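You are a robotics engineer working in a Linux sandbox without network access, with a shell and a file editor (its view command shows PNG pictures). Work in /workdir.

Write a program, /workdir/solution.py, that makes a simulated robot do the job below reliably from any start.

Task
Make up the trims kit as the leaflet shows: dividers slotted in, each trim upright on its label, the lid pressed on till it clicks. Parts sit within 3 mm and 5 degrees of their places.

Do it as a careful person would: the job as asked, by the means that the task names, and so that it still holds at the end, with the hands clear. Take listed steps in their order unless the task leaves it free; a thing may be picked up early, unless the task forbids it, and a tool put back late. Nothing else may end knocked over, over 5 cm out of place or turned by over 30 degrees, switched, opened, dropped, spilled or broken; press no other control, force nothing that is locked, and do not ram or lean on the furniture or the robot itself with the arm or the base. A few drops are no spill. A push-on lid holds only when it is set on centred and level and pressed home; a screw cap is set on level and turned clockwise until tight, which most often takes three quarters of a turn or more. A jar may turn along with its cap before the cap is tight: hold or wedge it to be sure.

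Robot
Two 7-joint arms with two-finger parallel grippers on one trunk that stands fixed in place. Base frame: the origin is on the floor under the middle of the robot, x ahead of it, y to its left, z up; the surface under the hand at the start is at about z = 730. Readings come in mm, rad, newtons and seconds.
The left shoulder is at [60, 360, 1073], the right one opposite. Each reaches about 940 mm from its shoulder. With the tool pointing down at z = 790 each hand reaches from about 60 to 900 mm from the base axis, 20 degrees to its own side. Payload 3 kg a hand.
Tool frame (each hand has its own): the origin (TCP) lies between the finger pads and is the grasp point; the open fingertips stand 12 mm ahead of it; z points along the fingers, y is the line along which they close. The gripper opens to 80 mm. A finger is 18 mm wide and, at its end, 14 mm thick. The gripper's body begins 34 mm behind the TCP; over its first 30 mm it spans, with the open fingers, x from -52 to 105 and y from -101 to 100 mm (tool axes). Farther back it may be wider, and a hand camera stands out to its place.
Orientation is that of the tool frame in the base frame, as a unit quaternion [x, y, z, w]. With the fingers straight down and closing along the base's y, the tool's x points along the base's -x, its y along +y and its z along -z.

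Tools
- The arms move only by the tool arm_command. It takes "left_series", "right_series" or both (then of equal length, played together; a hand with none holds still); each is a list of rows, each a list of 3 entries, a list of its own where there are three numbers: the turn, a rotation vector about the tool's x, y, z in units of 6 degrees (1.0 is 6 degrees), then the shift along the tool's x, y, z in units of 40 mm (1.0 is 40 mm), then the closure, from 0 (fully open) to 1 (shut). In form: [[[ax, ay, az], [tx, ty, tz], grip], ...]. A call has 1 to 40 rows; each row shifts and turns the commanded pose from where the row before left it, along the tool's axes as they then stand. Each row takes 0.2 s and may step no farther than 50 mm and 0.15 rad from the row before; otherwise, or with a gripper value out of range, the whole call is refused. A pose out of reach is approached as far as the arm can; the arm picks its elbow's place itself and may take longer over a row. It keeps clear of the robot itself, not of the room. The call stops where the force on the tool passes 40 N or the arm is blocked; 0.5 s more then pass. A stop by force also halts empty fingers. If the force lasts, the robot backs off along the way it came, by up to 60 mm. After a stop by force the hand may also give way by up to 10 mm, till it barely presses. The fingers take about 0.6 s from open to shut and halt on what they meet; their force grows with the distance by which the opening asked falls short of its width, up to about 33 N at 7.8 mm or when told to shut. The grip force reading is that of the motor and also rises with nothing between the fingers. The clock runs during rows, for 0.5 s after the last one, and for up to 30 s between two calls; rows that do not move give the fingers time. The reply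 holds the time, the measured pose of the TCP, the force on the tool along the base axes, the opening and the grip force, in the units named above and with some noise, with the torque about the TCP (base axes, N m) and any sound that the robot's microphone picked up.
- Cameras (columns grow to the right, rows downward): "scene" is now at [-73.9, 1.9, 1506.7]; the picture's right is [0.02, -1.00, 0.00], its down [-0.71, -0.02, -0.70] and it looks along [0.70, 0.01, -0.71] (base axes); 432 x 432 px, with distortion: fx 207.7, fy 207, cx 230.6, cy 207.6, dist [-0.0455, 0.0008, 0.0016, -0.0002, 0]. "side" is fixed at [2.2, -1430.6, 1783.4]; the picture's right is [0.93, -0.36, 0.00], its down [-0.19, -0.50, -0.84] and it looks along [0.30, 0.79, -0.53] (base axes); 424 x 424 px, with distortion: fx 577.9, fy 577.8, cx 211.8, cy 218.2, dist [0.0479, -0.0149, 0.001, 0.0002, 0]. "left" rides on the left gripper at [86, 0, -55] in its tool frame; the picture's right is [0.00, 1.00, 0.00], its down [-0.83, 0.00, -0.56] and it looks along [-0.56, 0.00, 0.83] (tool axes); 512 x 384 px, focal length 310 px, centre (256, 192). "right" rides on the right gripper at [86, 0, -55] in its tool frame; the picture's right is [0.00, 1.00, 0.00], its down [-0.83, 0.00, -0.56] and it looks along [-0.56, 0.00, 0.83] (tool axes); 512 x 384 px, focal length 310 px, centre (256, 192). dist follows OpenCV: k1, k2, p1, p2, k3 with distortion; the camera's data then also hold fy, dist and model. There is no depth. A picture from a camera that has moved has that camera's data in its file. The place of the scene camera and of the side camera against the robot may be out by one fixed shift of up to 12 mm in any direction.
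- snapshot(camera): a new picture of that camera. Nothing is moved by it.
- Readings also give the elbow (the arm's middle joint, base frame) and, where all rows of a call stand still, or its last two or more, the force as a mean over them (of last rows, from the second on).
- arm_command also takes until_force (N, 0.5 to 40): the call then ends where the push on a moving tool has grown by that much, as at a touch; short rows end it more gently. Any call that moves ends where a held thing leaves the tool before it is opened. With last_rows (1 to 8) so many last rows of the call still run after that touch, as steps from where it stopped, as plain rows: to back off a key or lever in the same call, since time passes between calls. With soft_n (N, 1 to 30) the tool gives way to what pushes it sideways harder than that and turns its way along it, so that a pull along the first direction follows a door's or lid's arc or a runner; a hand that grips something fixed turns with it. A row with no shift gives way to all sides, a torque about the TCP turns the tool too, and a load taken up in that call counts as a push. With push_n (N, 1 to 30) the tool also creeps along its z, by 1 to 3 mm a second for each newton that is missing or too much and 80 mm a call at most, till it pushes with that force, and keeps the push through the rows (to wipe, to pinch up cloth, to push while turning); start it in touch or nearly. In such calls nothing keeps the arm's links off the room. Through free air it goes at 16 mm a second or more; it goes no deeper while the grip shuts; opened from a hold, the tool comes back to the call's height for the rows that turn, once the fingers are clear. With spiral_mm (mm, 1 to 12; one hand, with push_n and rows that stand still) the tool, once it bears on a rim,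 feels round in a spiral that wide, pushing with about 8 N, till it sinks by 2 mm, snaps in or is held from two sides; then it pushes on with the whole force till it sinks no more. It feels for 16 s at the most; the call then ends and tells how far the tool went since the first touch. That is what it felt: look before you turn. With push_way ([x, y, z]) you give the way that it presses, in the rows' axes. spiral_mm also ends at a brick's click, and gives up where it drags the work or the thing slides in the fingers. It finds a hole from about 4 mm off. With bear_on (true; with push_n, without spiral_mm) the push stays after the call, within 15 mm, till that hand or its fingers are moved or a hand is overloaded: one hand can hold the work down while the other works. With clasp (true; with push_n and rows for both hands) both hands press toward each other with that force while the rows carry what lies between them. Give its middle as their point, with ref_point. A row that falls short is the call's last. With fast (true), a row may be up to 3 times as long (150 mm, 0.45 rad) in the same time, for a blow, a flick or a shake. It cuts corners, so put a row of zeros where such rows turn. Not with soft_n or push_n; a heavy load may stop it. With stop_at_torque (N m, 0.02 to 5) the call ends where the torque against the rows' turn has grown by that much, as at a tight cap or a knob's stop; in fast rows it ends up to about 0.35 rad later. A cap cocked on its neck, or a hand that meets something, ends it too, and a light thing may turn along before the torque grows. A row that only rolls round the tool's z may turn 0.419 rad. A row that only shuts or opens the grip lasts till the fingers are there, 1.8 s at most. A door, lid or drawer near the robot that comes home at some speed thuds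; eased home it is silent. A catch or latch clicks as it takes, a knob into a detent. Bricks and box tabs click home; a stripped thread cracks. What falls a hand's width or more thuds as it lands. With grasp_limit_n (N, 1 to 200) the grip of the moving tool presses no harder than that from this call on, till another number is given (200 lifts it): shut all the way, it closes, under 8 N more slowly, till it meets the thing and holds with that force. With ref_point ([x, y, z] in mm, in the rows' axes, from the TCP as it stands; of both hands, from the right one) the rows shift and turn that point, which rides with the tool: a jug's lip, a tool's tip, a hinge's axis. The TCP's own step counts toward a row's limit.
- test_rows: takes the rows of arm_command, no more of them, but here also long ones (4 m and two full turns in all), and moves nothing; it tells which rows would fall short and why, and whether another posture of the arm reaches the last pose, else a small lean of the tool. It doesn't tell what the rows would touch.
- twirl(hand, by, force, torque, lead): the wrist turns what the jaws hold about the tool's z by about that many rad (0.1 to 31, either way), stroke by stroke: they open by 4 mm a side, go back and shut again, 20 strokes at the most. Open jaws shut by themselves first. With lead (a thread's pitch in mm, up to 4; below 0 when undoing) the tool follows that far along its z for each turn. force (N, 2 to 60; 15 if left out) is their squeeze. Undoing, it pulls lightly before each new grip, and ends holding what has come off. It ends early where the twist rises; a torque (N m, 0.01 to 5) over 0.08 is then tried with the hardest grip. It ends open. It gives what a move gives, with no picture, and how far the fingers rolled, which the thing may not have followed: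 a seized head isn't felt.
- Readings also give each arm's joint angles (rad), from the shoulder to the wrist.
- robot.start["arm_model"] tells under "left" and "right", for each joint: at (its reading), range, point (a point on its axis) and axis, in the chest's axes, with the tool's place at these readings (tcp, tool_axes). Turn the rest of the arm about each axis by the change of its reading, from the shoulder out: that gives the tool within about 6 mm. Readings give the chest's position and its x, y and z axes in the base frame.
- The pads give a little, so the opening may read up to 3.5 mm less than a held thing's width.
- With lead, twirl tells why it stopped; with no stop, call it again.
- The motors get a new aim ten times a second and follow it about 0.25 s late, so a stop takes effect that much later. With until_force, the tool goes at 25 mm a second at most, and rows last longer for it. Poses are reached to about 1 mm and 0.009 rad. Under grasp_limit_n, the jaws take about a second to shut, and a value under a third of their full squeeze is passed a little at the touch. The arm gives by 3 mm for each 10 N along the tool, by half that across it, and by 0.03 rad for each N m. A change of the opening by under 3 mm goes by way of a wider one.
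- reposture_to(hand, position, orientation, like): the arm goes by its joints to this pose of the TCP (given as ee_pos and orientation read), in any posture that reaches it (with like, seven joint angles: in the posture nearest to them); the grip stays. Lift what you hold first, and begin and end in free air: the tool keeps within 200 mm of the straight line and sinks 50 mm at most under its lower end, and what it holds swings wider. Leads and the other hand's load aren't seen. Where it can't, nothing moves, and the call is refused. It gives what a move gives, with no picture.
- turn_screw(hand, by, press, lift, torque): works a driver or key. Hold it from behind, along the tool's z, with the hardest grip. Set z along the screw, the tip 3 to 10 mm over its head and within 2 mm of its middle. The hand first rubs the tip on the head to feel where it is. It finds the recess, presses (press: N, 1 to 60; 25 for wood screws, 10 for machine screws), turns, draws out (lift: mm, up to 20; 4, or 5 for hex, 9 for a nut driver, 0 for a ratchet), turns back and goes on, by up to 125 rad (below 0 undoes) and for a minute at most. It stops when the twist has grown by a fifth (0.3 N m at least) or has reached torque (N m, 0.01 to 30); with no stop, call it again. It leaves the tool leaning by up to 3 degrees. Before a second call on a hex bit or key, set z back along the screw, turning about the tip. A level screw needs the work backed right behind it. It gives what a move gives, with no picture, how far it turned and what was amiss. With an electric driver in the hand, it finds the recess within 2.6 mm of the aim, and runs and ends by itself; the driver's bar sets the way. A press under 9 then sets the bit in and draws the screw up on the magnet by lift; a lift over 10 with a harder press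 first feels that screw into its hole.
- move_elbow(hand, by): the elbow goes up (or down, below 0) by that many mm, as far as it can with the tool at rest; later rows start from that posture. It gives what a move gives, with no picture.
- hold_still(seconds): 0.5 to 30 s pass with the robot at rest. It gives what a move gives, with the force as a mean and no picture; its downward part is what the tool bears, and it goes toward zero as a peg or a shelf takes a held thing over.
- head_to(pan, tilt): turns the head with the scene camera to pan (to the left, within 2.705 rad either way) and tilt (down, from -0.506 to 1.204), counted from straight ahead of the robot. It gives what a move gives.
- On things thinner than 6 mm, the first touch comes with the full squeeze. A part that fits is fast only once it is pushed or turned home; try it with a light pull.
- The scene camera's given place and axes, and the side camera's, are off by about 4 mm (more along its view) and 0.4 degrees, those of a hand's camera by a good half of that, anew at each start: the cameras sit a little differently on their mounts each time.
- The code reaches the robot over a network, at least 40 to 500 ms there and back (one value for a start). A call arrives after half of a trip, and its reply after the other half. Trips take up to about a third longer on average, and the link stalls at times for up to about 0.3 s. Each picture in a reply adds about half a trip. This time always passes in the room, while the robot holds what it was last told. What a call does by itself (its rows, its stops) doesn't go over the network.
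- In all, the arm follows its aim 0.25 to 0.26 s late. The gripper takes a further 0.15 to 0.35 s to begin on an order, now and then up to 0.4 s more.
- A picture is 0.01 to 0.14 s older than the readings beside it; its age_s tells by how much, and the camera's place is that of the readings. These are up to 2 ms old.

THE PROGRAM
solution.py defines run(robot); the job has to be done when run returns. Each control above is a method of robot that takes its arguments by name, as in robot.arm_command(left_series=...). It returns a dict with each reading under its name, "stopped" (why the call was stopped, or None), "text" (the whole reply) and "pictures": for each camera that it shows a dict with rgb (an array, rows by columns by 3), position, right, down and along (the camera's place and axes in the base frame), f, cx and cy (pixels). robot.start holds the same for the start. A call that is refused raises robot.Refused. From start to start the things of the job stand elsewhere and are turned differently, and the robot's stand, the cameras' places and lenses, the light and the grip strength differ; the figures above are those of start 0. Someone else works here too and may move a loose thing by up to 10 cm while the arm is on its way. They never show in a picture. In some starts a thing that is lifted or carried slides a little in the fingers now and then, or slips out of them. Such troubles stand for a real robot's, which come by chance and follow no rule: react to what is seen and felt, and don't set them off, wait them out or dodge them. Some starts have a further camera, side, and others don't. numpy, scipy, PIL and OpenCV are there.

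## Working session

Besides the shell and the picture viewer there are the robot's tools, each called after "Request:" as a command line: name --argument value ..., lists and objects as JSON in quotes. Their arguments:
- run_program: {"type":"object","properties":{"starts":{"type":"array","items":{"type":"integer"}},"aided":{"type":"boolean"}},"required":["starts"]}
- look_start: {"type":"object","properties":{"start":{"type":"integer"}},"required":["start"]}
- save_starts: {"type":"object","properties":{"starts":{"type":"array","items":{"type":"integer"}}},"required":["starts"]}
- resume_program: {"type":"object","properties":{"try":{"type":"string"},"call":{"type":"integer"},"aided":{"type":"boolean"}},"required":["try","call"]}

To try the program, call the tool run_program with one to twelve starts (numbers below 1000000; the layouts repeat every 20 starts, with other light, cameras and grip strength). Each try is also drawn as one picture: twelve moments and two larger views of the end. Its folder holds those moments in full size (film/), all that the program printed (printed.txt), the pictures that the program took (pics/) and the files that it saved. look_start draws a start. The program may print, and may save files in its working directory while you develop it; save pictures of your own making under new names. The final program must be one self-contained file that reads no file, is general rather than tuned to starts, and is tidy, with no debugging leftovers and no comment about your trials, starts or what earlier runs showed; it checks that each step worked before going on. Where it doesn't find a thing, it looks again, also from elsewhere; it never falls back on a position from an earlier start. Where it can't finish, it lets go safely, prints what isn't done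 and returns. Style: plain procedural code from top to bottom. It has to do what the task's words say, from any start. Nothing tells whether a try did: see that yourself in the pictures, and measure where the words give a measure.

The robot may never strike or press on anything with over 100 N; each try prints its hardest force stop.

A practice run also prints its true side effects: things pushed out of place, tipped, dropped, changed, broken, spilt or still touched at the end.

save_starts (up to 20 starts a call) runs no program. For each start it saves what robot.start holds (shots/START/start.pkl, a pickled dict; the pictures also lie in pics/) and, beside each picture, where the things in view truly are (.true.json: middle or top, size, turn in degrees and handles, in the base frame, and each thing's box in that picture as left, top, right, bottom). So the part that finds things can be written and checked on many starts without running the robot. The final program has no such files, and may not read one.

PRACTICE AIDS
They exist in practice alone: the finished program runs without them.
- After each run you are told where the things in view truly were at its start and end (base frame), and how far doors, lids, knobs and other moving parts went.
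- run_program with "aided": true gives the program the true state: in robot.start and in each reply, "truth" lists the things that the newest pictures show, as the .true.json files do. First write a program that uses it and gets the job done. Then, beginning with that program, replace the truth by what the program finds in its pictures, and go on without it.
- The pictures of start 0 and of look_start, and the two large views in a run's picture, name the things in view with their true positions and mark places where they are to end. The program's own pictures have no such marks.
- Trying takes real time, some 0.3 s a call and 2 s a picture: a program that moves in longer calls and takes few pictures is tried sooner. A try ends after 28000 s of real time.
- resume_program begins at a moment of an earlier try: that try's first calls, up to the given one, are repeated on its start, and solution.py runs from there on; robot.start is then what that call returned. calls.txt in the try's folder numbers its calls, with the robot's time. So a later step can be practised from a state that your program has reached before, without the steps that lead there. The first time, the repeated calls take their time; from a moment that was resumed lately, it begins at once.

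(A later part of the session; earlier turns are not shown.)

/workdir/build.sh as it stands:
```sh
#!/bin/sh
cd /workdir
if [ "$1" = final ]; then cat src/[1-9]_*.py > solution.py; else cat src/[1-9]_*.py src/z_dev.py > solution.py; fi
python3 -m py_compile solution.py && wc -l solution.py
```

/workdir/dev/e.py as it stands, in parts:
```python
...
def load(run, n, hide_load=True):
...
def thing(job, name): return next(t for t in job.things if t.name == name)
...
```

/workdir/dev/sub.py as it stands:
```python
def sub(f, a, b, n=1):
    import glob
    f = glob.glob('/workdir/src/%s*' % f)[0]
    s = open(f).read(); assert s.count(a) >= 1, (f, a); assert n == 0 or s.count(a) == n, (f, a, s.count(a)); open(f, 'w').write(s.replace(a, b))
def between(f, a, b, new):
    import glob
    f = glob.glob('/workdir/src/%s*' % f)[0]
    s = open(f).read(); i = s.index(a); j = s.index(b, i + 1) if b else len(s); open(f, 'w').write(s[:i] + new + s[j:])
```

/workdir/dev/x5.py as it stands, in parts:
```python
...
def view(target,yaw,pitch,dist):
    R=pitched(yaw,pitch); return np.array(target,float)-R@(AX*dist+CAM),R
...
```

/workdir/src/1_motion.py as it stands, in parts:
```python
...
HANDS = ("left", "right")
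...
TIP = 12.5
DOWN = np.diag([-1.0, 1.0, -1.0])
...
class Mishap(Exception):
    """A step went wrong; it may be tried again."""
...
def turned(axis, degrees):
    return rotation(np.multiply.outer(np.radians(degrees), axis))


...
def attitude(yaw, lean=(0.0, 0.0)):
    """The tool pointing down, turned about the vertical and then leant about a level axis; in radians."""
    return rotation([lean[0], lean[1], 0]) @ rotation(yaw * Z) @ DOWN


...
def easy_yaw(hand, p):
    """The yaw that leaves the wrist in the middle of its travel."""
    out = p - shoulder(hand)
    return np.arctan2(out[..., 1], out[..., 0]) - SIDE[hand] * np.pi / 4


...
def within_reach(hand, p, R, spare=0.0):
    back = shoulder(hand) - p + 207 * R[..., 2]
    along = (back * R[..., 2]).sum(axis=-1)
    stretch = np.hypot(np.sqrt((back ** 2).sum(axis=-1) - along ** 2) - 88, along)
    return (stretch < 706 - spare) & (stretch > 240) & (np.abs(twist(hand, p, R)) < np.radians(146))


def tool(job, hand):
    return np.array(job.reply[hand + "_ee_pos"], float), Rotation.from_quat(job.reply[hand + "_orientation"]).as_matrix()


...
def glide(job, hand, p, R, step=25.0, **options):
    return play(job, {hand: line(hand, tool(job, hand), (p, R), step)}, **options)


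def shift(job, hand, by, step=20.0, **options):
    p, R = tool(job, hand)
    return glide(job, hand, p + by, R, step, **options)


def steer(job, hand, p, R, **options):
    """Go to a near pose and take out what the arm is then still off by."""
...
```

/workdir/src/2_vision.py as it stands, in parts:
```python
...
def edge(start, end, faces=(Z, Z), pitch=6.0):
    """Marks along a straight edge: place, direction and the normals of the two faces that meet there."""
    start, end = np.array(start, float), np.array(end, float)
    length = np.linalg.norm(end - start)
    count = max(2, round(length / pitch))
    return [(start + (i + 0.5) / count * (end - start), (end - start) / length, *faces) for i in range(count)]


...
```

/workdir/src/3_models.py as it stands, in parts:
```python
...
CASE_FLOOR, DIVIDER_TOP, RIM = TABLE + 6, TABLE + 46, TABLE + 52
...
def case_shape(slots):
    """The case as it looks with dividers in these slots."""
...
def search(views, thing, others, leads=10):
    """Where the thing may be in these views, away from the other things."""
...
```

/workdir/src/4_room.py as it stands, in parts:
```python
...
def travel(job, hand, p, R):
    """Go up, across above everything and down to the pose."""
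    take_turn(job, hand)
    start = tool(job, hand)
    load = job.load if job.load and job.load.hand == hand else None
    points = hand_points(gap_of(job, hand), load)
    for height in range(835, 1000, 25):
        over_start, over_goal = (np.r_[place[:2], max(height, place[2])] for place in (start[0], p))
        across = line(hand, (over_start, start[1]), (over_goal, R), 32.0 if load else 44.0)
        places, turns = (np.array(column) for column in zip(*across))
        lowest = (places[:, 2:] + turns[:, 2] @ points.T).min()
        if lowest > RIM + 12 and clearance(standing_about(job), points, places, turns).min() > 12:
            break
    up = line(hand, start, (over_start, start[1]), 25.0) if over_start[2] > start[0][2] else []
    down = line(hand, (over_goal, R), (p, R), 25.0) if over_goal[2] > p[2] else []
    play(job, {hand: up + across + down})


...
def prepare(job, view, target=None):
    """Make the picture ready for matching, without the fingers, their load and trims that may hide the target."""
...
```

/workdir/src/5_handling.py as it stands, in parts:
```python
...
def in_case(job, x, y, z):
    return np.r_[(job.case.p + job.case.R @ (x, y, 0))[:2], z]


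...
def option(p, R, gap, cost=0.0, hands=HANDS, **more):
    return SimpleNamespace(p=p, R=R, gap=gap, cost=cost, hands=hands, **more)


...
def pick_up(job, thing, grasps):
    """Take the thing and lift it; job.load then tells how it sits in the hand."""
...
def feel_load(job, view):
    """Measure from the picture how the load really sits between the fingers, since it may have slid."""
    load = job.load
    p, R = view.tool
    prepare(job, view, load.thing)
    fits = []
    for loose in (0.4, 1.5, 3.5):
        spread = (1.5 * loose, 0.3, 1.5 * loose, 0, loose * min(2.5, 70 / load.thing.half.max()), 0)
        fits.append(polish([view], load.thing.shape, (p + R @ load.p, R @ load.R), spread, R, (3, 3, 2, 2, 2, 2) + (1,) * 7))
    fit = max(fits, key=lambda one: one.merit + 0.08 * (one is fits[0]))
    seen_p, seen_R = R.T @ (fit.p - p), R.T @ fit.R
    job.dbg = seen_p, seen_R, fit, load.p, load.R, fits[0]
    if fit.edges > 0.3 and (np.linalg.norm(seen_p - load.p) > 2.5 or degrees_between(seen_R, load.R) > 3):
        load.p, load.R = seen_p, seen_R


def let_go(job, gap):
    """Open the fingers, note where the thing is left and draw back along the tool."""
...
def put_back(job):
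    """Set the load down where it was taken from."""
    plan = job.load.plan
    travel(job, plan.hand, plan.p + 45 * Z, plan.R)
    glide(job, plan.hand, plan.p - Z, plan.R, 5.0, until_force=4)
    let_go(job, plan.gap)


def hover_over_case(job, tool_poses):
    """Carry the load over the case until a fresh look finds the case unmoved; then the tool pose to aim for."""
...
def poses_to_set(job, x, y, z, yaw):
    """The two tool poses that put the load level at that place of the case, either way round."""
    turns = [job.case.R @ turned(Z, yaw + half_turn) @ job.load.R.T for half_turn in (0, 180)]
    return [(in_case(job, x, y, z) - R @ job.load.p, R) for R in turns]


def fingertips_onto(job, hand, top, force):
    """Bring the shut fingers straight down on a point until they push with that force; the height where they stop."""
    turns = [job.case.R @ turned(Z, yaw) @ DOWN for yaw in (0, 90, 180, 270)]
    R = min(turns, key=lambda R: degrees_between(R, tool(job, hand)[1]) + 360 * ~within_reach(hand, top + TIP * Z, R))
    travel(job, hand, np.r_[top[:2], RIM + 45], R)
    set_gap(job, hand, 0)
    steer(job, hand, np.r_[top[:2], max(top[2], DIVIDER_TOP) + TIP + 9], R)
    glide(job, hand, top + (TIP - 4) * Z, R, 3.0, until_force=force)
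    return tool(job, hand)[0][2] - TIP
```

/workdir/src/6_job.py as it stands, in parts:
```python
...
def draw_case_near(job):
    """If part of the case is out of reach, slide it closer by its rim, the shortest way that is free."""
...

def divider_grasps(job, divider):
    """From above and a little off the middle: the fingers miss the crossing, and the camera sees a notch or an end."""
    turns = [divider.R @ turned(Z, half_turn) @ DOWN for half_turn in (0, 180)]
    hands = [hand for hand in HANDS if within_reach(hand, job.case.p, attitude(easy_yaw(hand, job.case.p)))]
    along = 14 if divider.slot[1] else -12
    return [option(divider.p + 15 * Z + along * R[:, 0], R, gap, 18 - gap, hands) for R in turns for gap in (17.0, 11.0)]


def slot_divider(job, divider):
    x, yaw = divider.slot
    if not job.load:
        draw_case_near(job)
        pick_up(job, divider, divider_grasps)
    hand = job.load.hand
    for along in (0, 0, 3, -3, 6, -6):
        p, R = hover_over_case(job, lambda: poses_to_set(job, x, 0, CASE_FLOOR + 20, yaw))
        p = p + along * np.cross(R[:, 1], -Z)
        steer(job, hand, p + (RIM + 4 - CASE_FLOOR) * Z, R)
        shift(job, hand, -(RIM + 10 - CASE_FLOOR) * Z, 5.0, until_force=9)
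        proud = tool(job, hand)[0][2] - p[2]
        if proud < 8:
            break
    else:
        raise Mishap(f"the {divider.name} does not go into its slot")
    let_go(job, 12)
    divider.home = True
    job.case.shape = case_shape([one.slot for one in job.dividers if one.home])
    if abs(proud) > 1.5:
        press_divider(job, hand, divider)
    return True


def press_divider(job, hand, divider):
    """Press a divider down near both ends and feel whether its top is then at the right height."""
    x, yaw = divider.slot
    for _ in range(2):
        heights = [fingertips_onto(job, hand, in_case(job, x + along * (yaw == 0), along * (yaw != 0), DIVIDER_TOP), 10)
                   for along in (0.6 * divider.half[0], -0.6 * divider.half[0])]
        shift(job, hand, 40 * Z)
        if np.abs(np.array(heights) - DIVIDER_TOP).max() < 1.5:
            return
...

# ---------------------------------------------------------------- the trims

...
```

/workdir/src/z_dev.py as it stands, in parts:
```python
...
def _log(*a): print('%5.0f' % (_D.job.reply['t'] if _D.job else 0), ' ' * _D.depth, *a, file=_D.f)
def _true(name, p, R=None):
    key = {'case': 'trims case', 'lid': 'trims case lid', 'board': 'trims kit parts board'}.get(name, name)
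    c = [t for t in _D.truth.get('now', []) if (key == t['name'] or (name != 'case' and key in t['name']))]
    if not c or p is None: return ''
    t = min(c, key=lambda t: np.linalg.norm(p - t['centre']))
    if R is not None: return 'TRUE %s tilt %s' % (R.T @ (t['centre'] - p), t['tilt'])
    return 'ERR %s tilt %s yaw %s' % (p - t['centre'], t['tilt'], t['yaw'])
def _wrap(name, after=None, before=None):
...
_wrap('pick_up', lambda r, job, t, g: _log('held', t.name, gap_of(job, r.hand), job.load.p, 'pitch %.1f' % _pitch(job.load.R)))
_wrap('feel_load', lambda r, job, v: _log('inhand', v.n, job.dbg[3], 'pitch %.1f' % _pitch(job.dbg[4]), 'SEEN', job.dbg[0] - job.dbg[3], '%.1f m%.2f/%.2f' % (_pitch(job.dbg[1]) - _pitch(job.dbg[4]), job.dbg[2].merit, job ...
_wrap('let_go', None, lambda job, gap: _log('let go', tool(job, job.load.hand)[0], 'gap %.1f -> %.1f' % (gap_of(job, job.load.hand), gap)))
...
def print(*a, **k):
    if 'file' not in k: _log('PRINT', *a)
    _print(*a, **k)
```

```bash
cd /workdir && python3 - <<'EOF'
import sys; sys.path.insert(0,'dev')
from sub import *
between('6', "def divider_grasps(", "# ---------------------------------------------------------------- the trims", '''def divider_grasps(job, divider):
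    """From above; a short one a little off its middle, so that the fingers miss the long one that it crosses."""
    turns = [divider.R @ turned(Z, half_turn) @ DOWN for half_turn in (0, 180)]
    hands = [hand for hand in HANDS if within_reach(hand, job.case.p, attitude(easy_yaw(hand, job.case.p)))]
    along = 13.5 if divider.slot[1] else 0
    return [option(divider.p + 15 * Z + along * R[:, 0], R, gap, 18 - gap, hands) for R in turns for gap in (17.0, 11.0)]


def slot_divider(job, divider):
    """Lower the divider into its slot by feel; one that stops short goes back to be taken up afresh."""
    x, yaw = divider.slot
    if not job.load:
        draw_case_near(job)
        pick_up(job, divider, divider_grasps)
    hand = job.load.hand
    p, R = hover_over_case(job, lambda: poses_to_set(job, x, 0, CASE_FLOOR + 20, yaw))
    steer(job, hand, np.r_[p[:2], tool(job, hand)[0][2]], R)
    glide(job, hand, p - 6 * Z, R, 5.0, until_force=9)
    proud = tool(job, hand)[0][2] - p[2]
    if proud > 12:
        put_back(job)
        raise Mishap(f"the {divider.name} does not go into its slot")
    let_go(job, 12)
    divider.p, divider.home = in_case(job, x, 0, CASE_FLOOR + 20), True
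    job.case.shape = case_shape([one.slot for one in job.dividers if one.home])
    if abs(proud) > 1.5:
        press_divider(job, hand, divider)
    return True


def press_divider(job, hand, divider):
    """Press a divider down near both ends and feel whether its top is then at the right height."""
    x, yaw = divider.slot
    for _ in range(2):
        heights = [fingertips_onto(job, hand, in_case(job, x + along * (yaw == 0), along * (yaw != 0), DIVIDER_TOP), 10)
                   for along in (0.7 * divider.half[0], -0.7 * divider.half[0])]
        shift(job, hand, 40 * Z)
        if np.abs(np.array(heights) - DIVIDER_TOP).max() < 1.5:
            return
    job.faults.append(f"the {divider.name} is not right down in its slot")


''')
sub('5', """    load = job.load
    p, R = view.tool
    prepare(""", """    load = job.load
    if load.thing.width < 5:
        return
    p, R = view.tool
    prepare(""")
sub('5', "since it may have slid.", "unless it shows only a thin edge.")
sub('5', """    steer(job, hand, np.r_[top[:2], max(top[2], DIVIDER_TOP) + TIP + 9], R)
    glide(job, hand, top + (TIP - 4) * Z, R, 3.0, until_force=force)""", """    if steer(job, hand, np.r_[top[:2], max(top[2], DIVIDER_TOP) + TIP + 9], R, until_force=5):
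        glide(job, hand, top + (TIP - 4) * Z, R, 3.0, until_force=force)""")
sub('5', "glide(job, plan.hand, plan.p - Z, plan.R, 5.0, until_force=4)", "glide(job, plan.hand, plan.p - 3 * Z, plan.R, 5.0, until_force=6)")
sub('z', "_wrap('feel_load', lambda r, job, v: _log(", "_wrap('feel_load', lambda r, job, v: _log('inhand', v.n, _true(job.load.thing.name, v.tool[0] + v.tool[1] @ job.load.p, v.tool[1])) if job.load.thing.width < 5 else _log(")
EOF
./build.sh
```

```text
1338 solution.py
```

Request:
run_program --starts '[0,1,2,5,6,7,8,9]' --aided true

```text
start 0: the program ran to its end; ended at 674 s after 407 calls; force stops 0; side effects: none; picture: runs/012_start0/film.png
truly, at the start (base frame, mm): trims case middle [682.0, 23.0, 756.0], turned -103.0 degrees; long divider middle [558.0, -305.0, 758.0], turned -90.0 degrees; short divider middle [591.0, -245.0, 758.0], turned -90.0 degrees; short divider middle [621.0, -365.0, 758.0], turned -90.0 degrees; short divider middle [651.0, -245.0, 758.0], turned -90.0 degrees; small white spool middle [692.0, 528.0, 749.0], turned -12.0 degrees; small red spool middle [424.0, 357.0, 749.0], turned 51.0 degrees; small blue spool middle [527.0, 153.0, 749.0], turned -122.0 degrees; needle tube middle [796.0, 424.0, 757.0], turned -8.0 degrees; elastic roll middle [588.0, 302.0, 753.0], turned 144.0 degrees; size label roll middle [611.0, 240.0, 753.0], turned -127.0 degrees; orange button pot middle [457.0, 45.0, 748.0], turned -124.0 degrees; press stud tin middle [465.0, 183.0, 744.0], turned -36.0 degrees; trims case lid middle [751.0, -305.0, 752.0], turned -90.0 degrees; small pink spool middle [578.0, 359.0, 757.0], turned -90.0 degrees; trims kit parts board middle [683.0, -305.0, 740.0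], turned -90.0 degrees
truly, at the end (base frame, mm): trims case middle [662.0, 22.0, 756.0], turned -103.0 degrees; long divider middle [662.0, 23.0, 756.0], turned -103.0 degrees; short divider middle [676.0, 81.0, 756.0], turned -13.0 degrees; short divider middle [662.0, 22.0, 756.0], turned -13.0 degrees; short divider middle [648.0, -37.0, 756.0], turned -13.0 degrees; small white spool middle [716.0, 103.0, 755.0], turned -46.0 degrees; small red spool middle [702.0, 44.0, 755.0], turned 62.0 degrees; small blue spool middle [687.0, -15.0, 755.0], turned -127.0 degrees; needle tube middle [675.0, -74.0, 755.0], turned -41.0 degrees; elastic roll middle [650.0, 119.0, 751.0], turned 140.0 degrees; size label roll middle [637.0, 60.0, 751.0], turned -131.0 degrees; orange button pot middle [623.0, 0.0, 754.0], turned -113.0 degrees; press stud tin middle [609.0, -60.0, 750.0], turned -37.0 degrees; trims case lid middle [662.0, 22.0, 789.0], turned -103.0 degrees; small pink spool middle [578.0, 359.0, 757.0], turned -90.0 degrees; purple button pot middle [653.0, 427.0, 756.0], turned -90.0 degrees
the red spool slipped out of the fingers; trying again
the fingers met something on the way to the lid; trying again
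the lid slipped out of the fingers; trying again
The kit is made up and the lid has clicked on.

start 1: the program ran to its end; ended at 643 s after 377 calls; force stops 0; side effects: none; picture: runs/012_start1/film.png
truly, at the start (base frame, mm): trims case middle [678.0, -40.0, 756.0], turned -90.0 degrees; long divider middle [608.0, -355.0, 758.0], turned -90.0 degrees; short divider middle [641.0, -295.0, 758.0], turned -90.0 degrees; short divider middle [671.0, -415.0, 758.0], turned -90.0 degrees; short divider middle [701.0, -295.0, 758.0], turned -90.0 degrees; small white spool middle [477.0, -11.0, 749.0], turned 143.0 degrees; small red spool middle [900.0, 219.0, 744.0], turned 96.0 degrees; small blue spool middle [455.0, 289.0, 749.0], turned -62.0 degrees; needle tube middle [813.0, -42.0, 749.0], turned 152.0 degrees; elastic roll middle [729.0, 438.0, 745.0], turned -57.0 degrees; size label roll middle [793.0, 96.0, 745.0], turned 112.0 degrees; orange button pot middle [690.0, 195.0, 756.0], turned 93.0 degrees; press stud tin middle [548.0, -106.0, 744.0], turned 76.0 degrees; trims case lid middle [801.0, -355.0, 752.0], turned -90.0 degrees; small pink spool middle [609.0, 284.0, 757.0], turned -87.0 degrees; trims kit parts board middle [733.0, -355.0, 740.0], turned -90.0 degrees
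truly, at the end (base frame, mm): trims case middle [678.0, -40.0, 756.0], turned -90.0 degrees; long divider middle [678.0, -40.0, 756.0], turned -90.0 degrees; short divider middle [677.0, -101.0, 756.0], turned -180.0 degrees; short divider middle [679.0, 21.0, 756.0], turned 0.0 degrees; short divider middle [678.0, -41.0, 756.0], turned 0.0 degrees; small white spool middle [712.0, 52.0, 755.0], turned 168.0 degrees; small red spool middle [712.0, -9.0, 755.0], turned -171.0 degrees; small blue spool middle [712.0, -71.0, 755.0], turned -116.0 degrees; needle tube middle [711.0, -132.0, 755.0], turned 157.0 degrees; elastic roll middle [644.0, 52.0, 751.0], turned -64.0 degrees; size label roll middle [645.0, -10.0, 751.0], turned 78.0 degrees; orange button pot middle [644.0, -71.0, 754.0], turned 102.0 degrees; press stud tin middle [643.0, -130.0, 750.0], turned 69.0 degrees; trims case lid middle [678.0, -40.0, 789.0], turned -90.0 degrees; small pink spool middle [609.0, 284.0, 757.0], turned -87.0 degrees; purple button pot middle [681.0, 355.0, 756.0], turned -87.0 degrees
The kit is made up and the lid has clicked on.

start 2: the program ran to its end; ended at 853 s after 527 calls; force stops 0; side effects: none; picture: runs/012_start2/film.png
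truly, at the start (base frame, mm): trims case middle [693.0, -205.0, 756.0], turned 22.0 degrees; long divider middle [608.0, -505.0, 758.0], turned -90.0 degrees; short divider middle [641.0, -445.0, 758.0], turned -90.0 degrees; short divider middle [671.0, -565.0, 758.0], turned -90.0 degrees; short divider middle [701.0, -445.0, 758.0], turned -90.0 degrees; small white spool middle [824.0, 95.0, 757.0], turned -92.0 degrees; small red spool middle [568.0, -51.0, 749.0], turned 7.0 degrees; small blue spool middle [866.0, 171.0, 757.0], turned -63.0 degrees; needle tube middle [557.0, 31.0, 741.0], turned -91.0 degrees; elastic roll middle [472.0, 51.0, 745.0], turned 22.0 degrees; size label roll middle [782.0, -4.0, 753.0], turned -179.0 degrees; orange button pot middle [760.0, 190.0, 756.0], turned 170.0 degrees; press stud tin middle [508.0, -115.0, 744.0], turned 104.0 degrees; trims case lid middle [879.0, -567.0, 752.0], turned -6.0 degrees; small pink spool middle [628.0, 159.0, 757.0], turned -90.0 degrees; trims kit parts board middle [733.0, 125.0, 734.0], turned -90.0 degrees
truly, at the end (base frame, mm): trims case middle [690.0, -204.0, 756.0], turned 22.0 degrees; long divider middle [691.0, -204.0, 756.0], turned -159.0 degrees; short divider middle [747.0, -182.0, 756.0], turned -68.0 degrees; short divider middle [634.0, -227.0, 756.0], turned -69.0 degrees; short divider middle [690.0, -204.0, 756.0], turned -68.0 degrees; small white spool middle [593.0, -207.0, 755.0], turned -120.0 degrees; small red spool middle [650.0, -185.0, 755.0], turned -7.0 degrees; small blue spool middle [705.0, -161.0, 755.0], turned -46.0 degrees; needle tube middle [761.0, -139.0, 755.0], turned 171.0 degrees; elastic roll middle [617.0, -269.0, 751.0], turned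 -7.0 degrees; size label roll middle [674.0, -246.0, 751.0], turned 122.0 degrees; orange button pot middle [730.0, -224.0, 754.0], turned 65.0 degrees; press stud tin middle [787.0, -204.0, 750.0], turned 91.0 degrees; trims case lid middle [690.0, -204.0, 789.0], turned 21.0 degrees; trims kit parts board middle [733.0, -505.0, 740.0], turned -90.0 degrees
no hand can get at the white spool; trying again
The kit is made up and the lid has clicked on.

start 5: the program ran to its end; ended at 736 s after 436 calls; force stops 0; side effects: none; picture: runs/012_start5/film.png
truly, at the start (base frame, mm): trims case middle [727.0, -210.0, 756.0], turned -90.0 degrees; long divider middle [658.0, -505.0, 758.0], turned -90.0 degrees; short divider middle [691.0, -445.0, 758.0], turned -90.0 degrees; short divider middle [721.0, -565.0, 758.0], turned -90.0 degrees; short divider middle [751.0, -445.0, 758.0], turned -90.0 degrees; small white spool middle [869.0, -146.0, 749.0], turned -54.0 degrees; small red spool middle [491.0, 48.0, 749.0], turned 89.0 degrees; small blue spool middle [800.0, 106.0, 757.0], turned -8.0 degrees; needle tube middle [615.0, -217.0, 749.0], turned 122.0 degrees; elastic roll middle [850.0, -210.0, 745.0], turned -42.0 degrees; size label roll middle [587.0, 185.0, 745.0], turned 82.0 degrees; orange button pot middle [661.0, -24.0, 752.0], turned -26.0 degrees; press stud tin middle [675.0, 334.0, 744.0], turned -87.0 degrees; trims case lid middle [851.0, -505.0, 752.0], turned -90.0 degrees; small pink spool middle [678.0, 159.0, 757.0], turned -90.0 degrees
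truly, at the end (base frame, mm): trims case middle [726.0, -210.0, 756.0], turned -91.0 degrees; long divider middle [726.0, -211.0, 756.0], turned -91.0 degrees; short divider middle [726.0, -149.0, 756.0], turned 179.0 degrees; short divider middle [725.0, -271.0, 756.0], turned 179.0 degrees; short divider middle [726.0, -210.0, 756.0], turned 179.0 degrees; small white spool middle [761.0, -120.0, 755.0], turned -94.0 degrees; small red spool middle [759.0, -179.0, 755.0], turned 64.0 degrees; small blue spool middle [759.0, -240.0, 755.0], turned -19.0 degrees; needle tube middle [759.0, -301.0, 755.0], turned 158.0 degrees; elastic roll middle [693.0, -118.0, 751.0], turned -68.0 degrees; size label roll middle [692.0, -179.0, 751.0], turned 43.0 degrees; orange button pot middle [693.0, -239.0, 754.0], turned -19.0 degrees; press stud tin middle [691.0, -302.0, 750.0], turned -112.0 degrees; trims case lid middle [726.0, -210.0, 789.0], turned -91.0 degrees; trims kit parts board middle [783.0, -505.0, 740.0], turned -90.0 degrees
The kit is made up and the lid has clicked on.

start 6: the program ran to its end; ended at 706 s after 397 calls; force stops 0; side effects: none; picture: runs/012_start6/film.png
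truly, at the start (base frame, mm): trims case middle [428.0, -88.0, 756.0], turned -10.0 degrees; long divider middle [558.0, -405.0, 758.0], turned -90.0 degrees; short divider middle [591.0, -345.0, 758.0], turned -90.0 degrees; short divider middle [621.0, -465.0, 758.0], turned -90.0 degrees; short divider middle [651.0, -345.0, 758.0], turned -90.0 degrees; small white spool middle [450.0, 228.0, 749.0], turned 79.0 degrees; small red spool middle [601.0, 422.0, 749.0], turned 109.0 degrees; small blue spool middle [421.0, 124.0, 749.0], turned 103.0 degrees; needle tube middle [481.0, 33.0, 749.0], turned 2.0 degrees; elastic roll middle [526.0, 285.0, 750.0], turned -20.0 degrees; size label roll middle [821.0, 195.0, 753.0], turned -67.0 degrees; orange button pot middle [733.0, 375.0, 752.0], turned 86.0 degrees; press stud tin middle [764.0, 104.0, 752.0], turned 135.0 degrees; trims case lid middle [817.0, -437.0, 752.0], turned -20.0 degrees; purple button pot middle [653.0, 327.0, 756.0], turned -90.0 degrees; small pink spool middle [578.0, 259.0, 757.0], turned -90.0 degrees
truly, at the end (base frame, mm): trims case middle [427.0, -88.0, 756.0], turned -10.0 degrees; long divider middle [427.0, -88.0, 756.0], turned -10.0 degrees; short divider middle [487.0, -98.0, 756.0], turned -100.0 degrees; short divider middle [367.0, -78.0, 756.0], turned -99.0 degrees; short divider middle [427.0, -88.0, 756.0], turned -100.0 degrees; small white spool middle [342.0, -40.0, 755.0], turned 90.0 degrees; small red spool middle [403.0, -50.0, 755.0], turned 89.0 degrees; small blue spool middle [462.0, -59.0, 755.0], turned 43.0 degrees; needle tube middle [524.0, -70.0, 755.0], turned -58.0 degrees; elastic roll middle [331.0, -105.0, 751.0], turned 10.0 degrees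; size label roll middle [391.0, -116.0, 751.0], turned -158.0 degrees; orange button pot middle [451.0, -127.0, 754.0], turned 26.0 degrees; press stud tin middle [511.0, -136.0, 750.0], turned 146.0 degrees; trims case lid middle [427.0, -88.0, 789.0], turned -10.0 degrees; purple button pot middle [653.0, 327.0, 756.0], turned -90.0 degrees; trims kit parts board middle [683.0, -405.0, 740.0], turned -90.0 degrees
The kit is made up and the lid has clicked on.

start 7: the program ran to its end; ended at 857 s after 438 calls; force stops 0; side effects: none; picture: runs/012_start7/film.png
truly, at the start (base frame, mm): trims case middle [643.0, -93.0, 756.0], turned -82.0 degrees; long divider middle [558.0, -405.0, 758.0], turned -90.0 degrees; short divider middle [591.0, -345.0, 758.0], turned -90.0 degrees; short divider middle [621.0, -465.0, 758.0], turned -90.0 degrees; short divider middle [651.0, -345.0, 758.0], turned -90.0 degrees; small white spool middle [564.0, 47.0, 744.0], turned 7.0 degrees; small red spool middle [489.0, 393.0, 749.0], turned -19.0 degrees; small blue spool middle [741.0, 134.0, 757.0], turned -171.0 degrees; needle tube middle [501.0, -94.0, 749.0], turned -67.0 degrees; elastic roll middle [552.0, 182.0, 753.0], turned 102.0 degrees; size label roll middle [444.0, -194.0, 745.0], turned 40.0 degrees; orange button pot middle [431.0, 125.0, 748.0], turned 1.0 degrees; press stud tin middle [623.0, 258.0, 752.0], turned -94.0 degrees; trims case lid middle [751.0, -405.0, 752.0], turned -90.0 degrees; small pink spool middle [578.0, 259.0, 757.0], turned -90.0 degrees; purple button pot middle [653.0, 327.0, 756.0], turned -90.0 degrees
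truly, at the end (base frame, mm): trims case middle [645.0, -92.0, 756.0], turned -83.0 degrees; long divider middle [645.0, -92.0, 756.0], turned -83.0 degrees; short divider middle [637.0, -32.0, 756.0], turned -173.0 degrees; short divider middle [645.0, -92.0, 756.0], turned 7.0 degrees; short divider middle [653.0, -153.0, 756.0], turned -173.0 degrees; small white spool middle [666.0, 3.0, 755.0], turned -121.0 degrees; small red spool middle [674.0, -57.0, 755.0], turned -17.0 degrees; small blue spool middle [682.0, -117.0, 755.0], turned 129.0 degrees; needle tube middle [690.0, -178.0, 755.0], turned -84.0 degrees; elastic roll middle [599.0, -5.0, 751.0], turned 54.0 degrees; size label roll middle [608.0, -65.0, 751.0], turned 16.0 degrees; orange button pot middle [615.0, -126.0, 754.0], turned -45.0 degrees; press stud tin middle [622.0, -186.0, 750.0], turned -151.0 degrees; trims case lid middle [645.0, -92.0, 789.0], turned -83.0 degrees; purple button pot middle [653.0, 327.0, 756.0], turned -90.0 degrees; trims kit parts board middle [683.0, -405.0, 740.0], turned -90.0 degrees
the fingers did not close on the blue spool; trying again
the orange button pot slipped out of the fingers; trying again
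the orange button pot slipped out of the fingers; trying again
The kit is made up and the lid has clicked on.

start 8: the program ran to its end; ended at 808 s after 425 calls; force stops 0; side effects: none; picture: runs/012_start8/film.png
truly, at the start (base frame, mm): trims case middle [638.0, -134.0, 756.0], turned -94.0 degrees; long divider middle [558.0, -455.0, 758.0], turned -90.0 degrees; short divider middle [591.0, -395.0, 758.0], turned -90.0 degrees; short divider middle [621.0, -515.0, 758.0], turned -90.0 degrees; short divider middle [651.0, -395.0, 758.0], turned -90.0 degrees; small white spool middle [450.0, -36.0, 749.0], turned -66.0 degrees; small red spool middle [548.0, 128.0, 757.0], turned 157.0 degrees; small blue spool middle [749.0, 116.0, 757.0], turned -76.0 degrees; needle tube middle [737.0, 355.0, 749.0], turned -150.0 degrees; elastic roll middle [428.0, 327.0, 745.0], turned 52.0 degrees; size label roll middle [785.0, -196.0, 745.0], turned -34.0 degrees; orange button pot middle [771.0, 178.0, 756.0], turned 65.0 degrees; press stud tin middle [479.0, -127.0, 744.0], turned -55.0 degrees; trims case lid middle [751.0, -455.0, 752.0], turned -90.0 degrees; small pink spool middle [562.0, 206.0, 757.0], turned -90.0 degrees; purple button pot middle [637.0, 273.0, 756.0], turned -90.0 degrees
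truly, at the end (base frame, mm): trims case middle [638.0, -133.0, 756.0], turned -94.0 degrees; long divider middle [638.0, -133.0, 756.0], turned -94.0 degrees; short divider middle [642.0, -72.0, 756.0], turned -5.0 degrees; short divider middle [638.0, -133.0, 756.0], turned -4.0 degrees; short divider middle [634.0, -194.0, 756.0], turned -4.0 degrees; small white spool middle [677.0, -44.0, 755.0], turned -94.0 degrees; small red spool middle [674.0, -104.0, 755.0], turned 120.0 degrees; small blue spool middle [670.0, -165.0, 755.0], turned -149.0 degrees; needle tube middle [665.0, -227.0, 755.0], turned 152.0 degrees; elastic roll middle [611.0, -39.0, 751.0], turned 44.0 degrees; size label roll middle [606.0, -100.0, 751.0], turned -18.0 degrees; orange button pot middle [603.0, -161.0, 754.0], turned 70.0 degrees; press stud tin middle [598.0, -222.0, 750.0], turned -83.0 degrees; trims case lid middle [638.0, -133.0, 789.0], turned -94.0 degrees; trims kit parts board middle [683.0, -455.0, 740.0], turned -90.0 degrees; purple button pot middle [637.0, 273.0, 756.0], turned -90.0 degrees
The kit is made up and the lid has clicked on.

start 9: the program ran to its end; ended at 575 s after 345 calls; force stops 0; side effects: none; picture: runs/012_start9/film.png
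truly, at the start (base frame, mm): trims case middle [604.0, 42.0, 756.0], turned 166.0 degrees; long divider middle [608.0, -255.0, 758.0], turned -90.0 degrees; short divider middle [641.0, -195.0, 758.0], turned -90.0 degrees; short divider middle [671.0, -315.0, 758.0], turned -90.0 degrees; short divider middle [701.0, -195.0, 758.0], turned -90.0 degrees; small white spool middle [519.0, 183.0, 749.0], turned -47.0 degrees; small red spool middle [734.0, 176.0, 749.0], turned 164.0 degrees; small blue spool middle [771.0, 247.0, 757.0], turned -146.0 degrees; needle tube middle [828.0, 333.0, 757.0], turned -12.0 degrees; elastic roll middle [674.0, 431.0, 753.0], turned -179.0 degrees; size label roll middle [792.0, 467.0, 753.0], turned 64.0 degrees; orange button pot middle [488.0, 557.0, 748.0], turned 85.0 degrees; press stud tin middle [591.0, 209.0, 744.0], turned -54.0 degrees; trims case lid middle [855.0, -305.0, 750.0], turned 83.0 degrees; small pink spool middle [628.0, 409.0, 757.0], turned -90.0 degrees; purple button pot middle [703.0, 477.0, 756.0], turned -90.0 degrees
truly, at the end (base frame, mm): trims case middle [603.0, 42.0, 756.0], turned 166.0 degrees; long divider middle [603.0, 42.0, 756.0], turned -14.0 degrees; short divider middle [543.0, 56.0, 756.0], turned -104.0 degrees; short divider middle [603.0, 42.0, 756.0], turned -104.0 degrees; short divider middle [662.0, 27.0, 756.0], turned -104.0 degrees; small white spool middle [684.0, -13.0, 755.0], turned -41.0 degrees; small red spool middle [623.0, 1.0, 755.0], turned 171.0 degrees; small blue spool middle [565.0, 16.0, 755.0], turned -140.0 degrees; needle tube middle [506.0, 30.0, 755.0], turned -21.0 degrees; elastic roll middle [700.0, 53.0, 751.0], turned 111.0 degrees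; size label roll middle [642.0, 67.0, 751.0], turned 55.0 degrees; orange button pot middle [582.0, 81.0, 754.0], turned 60.0 degrees; press stud tin middle [522.0, 97.0, 750.0], turned -48.0 degrees; trims case lid middle [603.0, 42.0, 789.0], turned 166.0 degrees; small pink spool middle [628.0, 409.0, 757.0], turned -90.0 degrees; blue jersey middle [492.0, -740.0, 752.0]
the orange button pot slipped out of the fingers; trying again
The kit is made up and the lid has clicked on.
```

```bash
cd /workdir; ls runs/012_start0 | grep -v pkl; ls runs/012_start0/film | head -20; cat > dev/digest.py <<'EOF'
import sys,re,glob,numpy as np
for d in sorted(glob.glob('/workdir/runs/%s_*'%sys.argv[1]),key=lambda s:int(s.split('start')[1])):
    try: L=open(d+'/log.txt').read().split('\n')
    except: continue
    print('==',d.split('/')[-1], 'set_downs',sum('SET_DOWN' in l for l in L),'drags',sum('fingertips' in l for l in L),'finds',sum('FIND_AGAIN' in l for l in L), [l for l in L if 'cpu' in l][-1].split('cpu')[1])
    for l in L:
        nums=lambda key:np.array([float(x) for x in re.search(key+r' \[([^\]]*)\]',l).group(1).split()])
        show=any(k in l for k in('PRINT','REPLY','TAKEN','False [','TEST','PUT_BACK')) and 'kit is made' not in l and 'heard: snap' not in l
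        if ' see ' in l and 'ERR' in l and 'leaflet' not in l and 'board' not in l: show|=np.linalg.norm(nums('ERR'))>2
        if 'inhand' in l and 'TRUE' in l: show|=np.linalg.norm(nums('TRUE'))>2.0
        if ' off ' in l: show|='None' in l or np.linalg.norm(nums('ERR')[:2])>1.3
        if show: print(re.sub(r' +',' ',l)[:int(sys.argv[2]) if len(sys.argv)>2 else 170])
EOF
python3 dev/digest.py 012
```

```text
calls.txt
film
film.png
log.txt
pics
printed.txt
solution.py
00_0s.png
01_29s.png
02_91s.png
03_117s.png
04_148s.png
05_187s.png
06_224s.png
07_285s.png
08_354s.png
09_437s.png
10_545s.png
11_674s.png
== 012_start0 set_downs 0 drags 2 finds 2  143 wall 996
 200 inhand 26 TRUE [ 0.2 -0.4 3.4] tilt 3
 354 REPLY ['stopped in row 16 (left hand): the held thing left the tool; the commanded pose is now the measured one']
 358 PRINT the red spool slipped out of the fingers; trying again
 360 see red spool [36] False [562.1 204.3 749. ] tilt 0 yaw -149.3 ['e1.01 t0.42 s0.59 x', 'e0.93 t0.29 s0.63 x'] ERR [ 92.1 -86.7 0. ] tilt 0 yaw 80.0
 620 PRINT the fingers met something on the way to the lid; trying again
 632 REPLY ['stopped in row 9 (right hand): the held thing left the tool; the commanded pose is now the measured one']
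 634 PRINT the lid slipped out of the fingers; trying again
== 012_start1 set_downs 2 drags 0 finds 0  143 wall 951
 21 see case [1, 2] True [680.6 -38.4 756. ] tilt 0 yaw -90.1 ['e0.58 t0.46 s3.13', 'e0.14 t0.20 s3.23 x'] ERR [2.6 1.6 0. ] tilt 0 yaw -90.0
== 012_start2 set_downs 6 drags 0 finds 1  167 wall 1205
 62 see lid [1, 2] True [ 874.8 -566. 753.5] tilt 3 yaw -5.7 ['e0.64 t0.81 s0.75', 'e0.55 t0.79 s0.73'] ERR [-4.2 1. 1.5] tilt 3 yaw -6.0
 247 see needle tube [30] True [ 462. -210.5 737.7] tilt 93 yaw 0.1 ['e0.81 t0.55 s0.74', 'e0.67 t0.50 s0.83'] ERR [ 1. 0.5 -3.3] tilt 88 yaw -89.0
 476 TEST left hand would fall short: row 2, 3 (row 2: joint 1, 2 at its end (1 is at the shoulder); short by 109.0 mm and 0.052 rad; another posture of the arm reaches t
 476 TEST left hand would fall short: row 2, 3 (row 2: joint 1, 2 at its end (1 is at the shoulder); short by 182.0 mm and 0.105 rad; another posture of the arm reaches t
 476 TEST left hand would fall short: row 2, 3 (row 2: joint 1, 2 at its end (1 is at the shoulder); short by 59.0 mm and 0.105 rad; another posture of the arm reaches th
 476 TEST left hand would fall short: row 2, 3 (row 2: joint 1, 2 at its end (1 is at the shoulder); short by 247.0 mm and 0.384 rad; another posture of the arm reaches t
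 490 TEST left hand would fall short: row 1, 2 (row 1: joint 1, 2 at its end (1 is at the shoulder); short by 10.0 mm and 0.332 rad; another posture of the arm reaches th
 490 TEST left hand would fall short: row 1, 2 (row 1: joint 1, 2 at its end (1 is at the shoulder); short by 11.0 mm and 0.244 rad; another posture of the arm reaches th
 490 TEST left hand would fall short: row 1, 2 (row 1: joint 1, 2 at its end (1 is at the shoulder); short by 10.0 mm and 0.419 rad; another posture of the arm reaches th
 490 TEST left hand would fall short: row 1, 2 (row 1: joint 1, 2 at its end (1 is at the shoulder); short by 10.0 mm and 0.175 rad; another posture of the arm reaches th
 490 TEST left hand would fall short: row 1, 2 (row 1: joint 1, 2 at its end (1 is at the shoulder); short by 11.0 mm and 0.175 rad; another posture of the arm reaches th
 490 TEST left hand would fall short: row 2, 3 (row 2: joint 1, 2 at its end (1 is at the shoulder); short by 11.0 mm and 0.611 rad; another posture of the arm reaches th
 490 TEST left hand would fall short: row 1, 2 (row 1: joint 1, 2 at its end (1 is at the shoulder); short by 12.0 mm and 0.209 rad; another posture of the arm reaches th
 490 TEST left hand would fall short: row 2, 3 (row 2: joint 1, 2 at its end (1 is at the shoulder); short by 11.0 mm and 0.681 rad; another posture of the arm reaches th
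 490 TEST left hand would fall short: row 1, 2 (row 1: joint 1, 2 at its end (1 is at the shoulder); short by 12.0 mm and 0.297 rad; another posture of the arm reaches th
 490 TEST left hand would fall short: row 1, 2 (row 1: joint 1, 2 at its end (1 is at the shoulder); short by 13.0 mm and 0.419 rad; another posture of the arm reaches th
 490 TEST left hand would fall short: row 2, 3 (row 2: joint 1, 2 at its end (1 is at the shoulder); short by 11.0 mm and 0.785 rad; another posture of the arm reaches th
 490 TEST left hand would fall short: row 1, 2 (row 1: joint 1, 2 at its end (1 is at the shoulder); short by 14.0 mm and 0.559 rad; another posture of the arm reaches th
 490 PRINT no hand can get at the white spool; trying again
 615 TEST left hand would fall short: row 1, 2 (row 1: joint 1, 2 at its end (1 is at the shoulder); short by 16.0 mm and 0.017 rad; another posture of the arm reaches th
 615 TEST left hand would fall short: row 1, 2 (row 1: joint 1, 2 at its end (1 is at the shoulder); short by 16.0 mm and 0.035 rad; another posture of the arm reaches th
 615 TEST left hand would fall short: row 1, 2 (row 1: joint 1, 2 at its end (1 is at the shoulder); short by 16.0 mm and 0.017 rad; another posture of the arm reaches th
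 615 TEST left hand would fall short: row 2, 3 (row 2: joint 1, 2 at its end (1 is at the shoulder); short by 23.0 mm and 0.035 rad; another posture of the arm reaches th
 615 TEST left hand would fall short: row 2, 3 (row 2: joint 1, 2 at its end (1 is at the shoulder); short by 75.0 mm and 0.035 rad; another posture of the arm reaches th
 796 TEST right hand would fall short: row 3 (row 3: joint 1, 2 at its end (1 is at the shoulder); short by 4.0 mm and 0.0 rad; another posture of the arm reaches the las
 796 TEST right hand would fall short: row 2, 3 (row 2: joint 1, 7 at its end (1 is at the shoulder); short by 22.0 mm and 0.122 rad; another posture of the arm reaches t
 796 TEST right hand would fall short: row 3 (row 3: joint 1, 2 at its end (1 is at the shoulder); short by 5.0 mm and 0.0 rad; another posture of the arm reaches the las
 803 TEST right hand would fall short: row 1, 2 (row 1: joint 1, 7 at its end (1 is at the shoulder); short by 10.0 mm and 0.175 rad; another posture of the arm reaches t
 810 see lid [74] True [ 877. -566.8 752.3] tilt 3 yaw -5.9 ['e0.71 t0.70 s0.49', 'e0.45 t0.69 s0.49'] ERR [-2. 0.2 0.3] tilt 3 yaw -6.0
 810 TEST right hand would fall short: row 2 (row 2: joint 1, 2 at its end (1 is at the shoulder); short by 9.0 mm and 0.0 rad; another posture of the arm reaches the las
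 810 TEST right hand would fall short: row 6, 7 (row 6: joint 1, 7 at its end (1 is at the shoulder); short by 0.0 mm and 0.14 rad; another posture of the arm reaches the
 810 TEST right hand would fall short: row 2 (row 2: joint 1, 2 at its end (1 is at the shoulder); short by 18.0 mm and 0.0 rad; another posture of the arm reaches the la
 829 inhand 75 [ 9.9 0. 17.9] pitch 28.8 SEEN [0.6 0.2 0.5] -0.3 m0.61/0.61 gap 15.9 TRUE [-1. 0.5 1.9] tilt 5
 836 inhand 76 [ 9.9 0. 17.9] pitch 28.8 SEEN [0.7 0.6 1.3] -0.4 m0.59/0.59 gap 15.8 TRUE [-1.1 -0.3 2. ] tilt 2
== 012_start5 set_downs 5 drags 0 finds 0  163 wall 1074
 716 inhand 67 [ 0.4 0. 14.8] pitch -0.2 SEEN [-1.5 0.5 2.6] -0.0 m0.79/0.79 TAKEN gap 15.5 TRUE [-0.7 0.3 -0.4] tilt 3
== 012_start6 set_downs 2 drags 0 finds 1  133 wall 1003
 25 see case [1, 2] True [430.2 -88.2 756. ] tilt 0 yaw -9.4 ['e0.56 t0.54 s2.05', 'e0.30 t0.21 s0.43 x'] ERR [ 2.2 -0.2 0. ] tilt 0 yaw -10.0
 689 inhand 70 [ 0.2 0. 11.6] pitch 0.1 SEEN [ 2.2 0. -1.4] 0.4 m0.79/0.79 TAKEN gap 16.1 TRUE [ 1.5 -0.3 0. ] tilt 0
== 012_start7 set_downs 1 drags 2 finds 3  163 wall 1183
 72 see orange button pot [1, 2] True [429.2 125.4 756. ] tilt 0 yaw -28.9 ['e0.76 t0.59 s0.82', 'e0.86 t0.67 s0.75'] ERR [-1.8 0.4 8. ] tilt 0 yaw 1.0
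 163 inhand 22 TRUE [ 0.3 -0.1 3.4] tilt 3
 350 PRINT the fingers did not close on the blue spool; trying again
 355 see blue spool [31] False [740.8 134.1 757. ] tilt 0 yaw -43.6 ['e0.65 t0.53 s0.40 x', 'e0.69 t0.54 s0.37 x'] ERR [ 32.8 -63.9 0. ] tilt 0 yaw -177.0
 359 see blue spool [32] False [740.8 134.1 757. ] tilt 0 yaw -43.6 ['e0.84 t0.47 s0.45 x', 'e0.98 t0.38 s0.59 x'] ERR [ 32.8 -63.9 0. ] tilt 0 yaw -177.0
 634 REPLY ['stopped in row 13 (left hand): the held thing left the tool; the commanded pose is now the measured one']
 637 PRINT the orange button pot slipped out of the fingers; trying again
 640 see orange button pot [51] True [430.7 127.1 756. ] tilt 0 yaw 7.2 ['e0.82 t0.31 s0.78', 'e0.77 t0.29 s0.78'] ERR [ 1.7 -0.9 8. ] tilt 0 yaw 1.0
 665 REPLY ['stopped in row 10 (left hand): the held thing left the tool; the commanded pose is now the measured one']
 668 PRINT the orange button pot slipped out of the fingers; trying again
 670 see orange button pot [53] True [430.2 129.9 756. ] tilt 0 yaw 145.6 ['e0.77 t0.38 s0.80', 'e0.86 t0.41 s0.76'] ERR [0.2 0.9 8. ] tilt 0 yaw 2.0
== 012_start8 set_downs 2 drags 3 finds 1  132 wall 1095
 154 inhand 22 TRUE [ 0.5 -0.2 2.3] tilt 2
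== 012_start9 set_downs 0 drags 0 finds 1  122 wall 868
 21 see case [1, 2] True [602. 45. 756.] tilt 0 yaw 165.7 ['e0.69 t0.57 s2.95', 'e0.35 t0.14 s2.17 x'] ERR [-2. 3. 0.] tilt 0 yaw 166.0
 418 REPLY ['stopped in row 18 (left hand): the held thing left the tool; the commanded pose is now the measured one']
 422 PRINT the orange button pot slipped out of the fingers; trying again
 425 see orange button pot [43] True [523.9 401.5 751.5] tilt 17 yaw -60.6 ['e0.89 t0.72 s0.76', 'e0.79 t0.67 s0.81'] ERR [3.9 2.5 3.5] tilt 0 yaw 84.0
 543 see lid [54] True [ 855.5 -306.9 752. ] tilt 0 yaw -96.3 ['e0.52 t0.72 s0.38', 'e0.52 t0.72 s0.38'] ERR [ 0.5 -1.9 2. ] tilt 3 yaw 83.0
 556 inhand 55 [ 2.3 0. 14.7] pitch 4.0 SEEN [-0.7 1.6 0.5] -0.6 m0.73/0.73 gap 15.5 TRUE [-2.1 0.1 0.7] tilt 2
```

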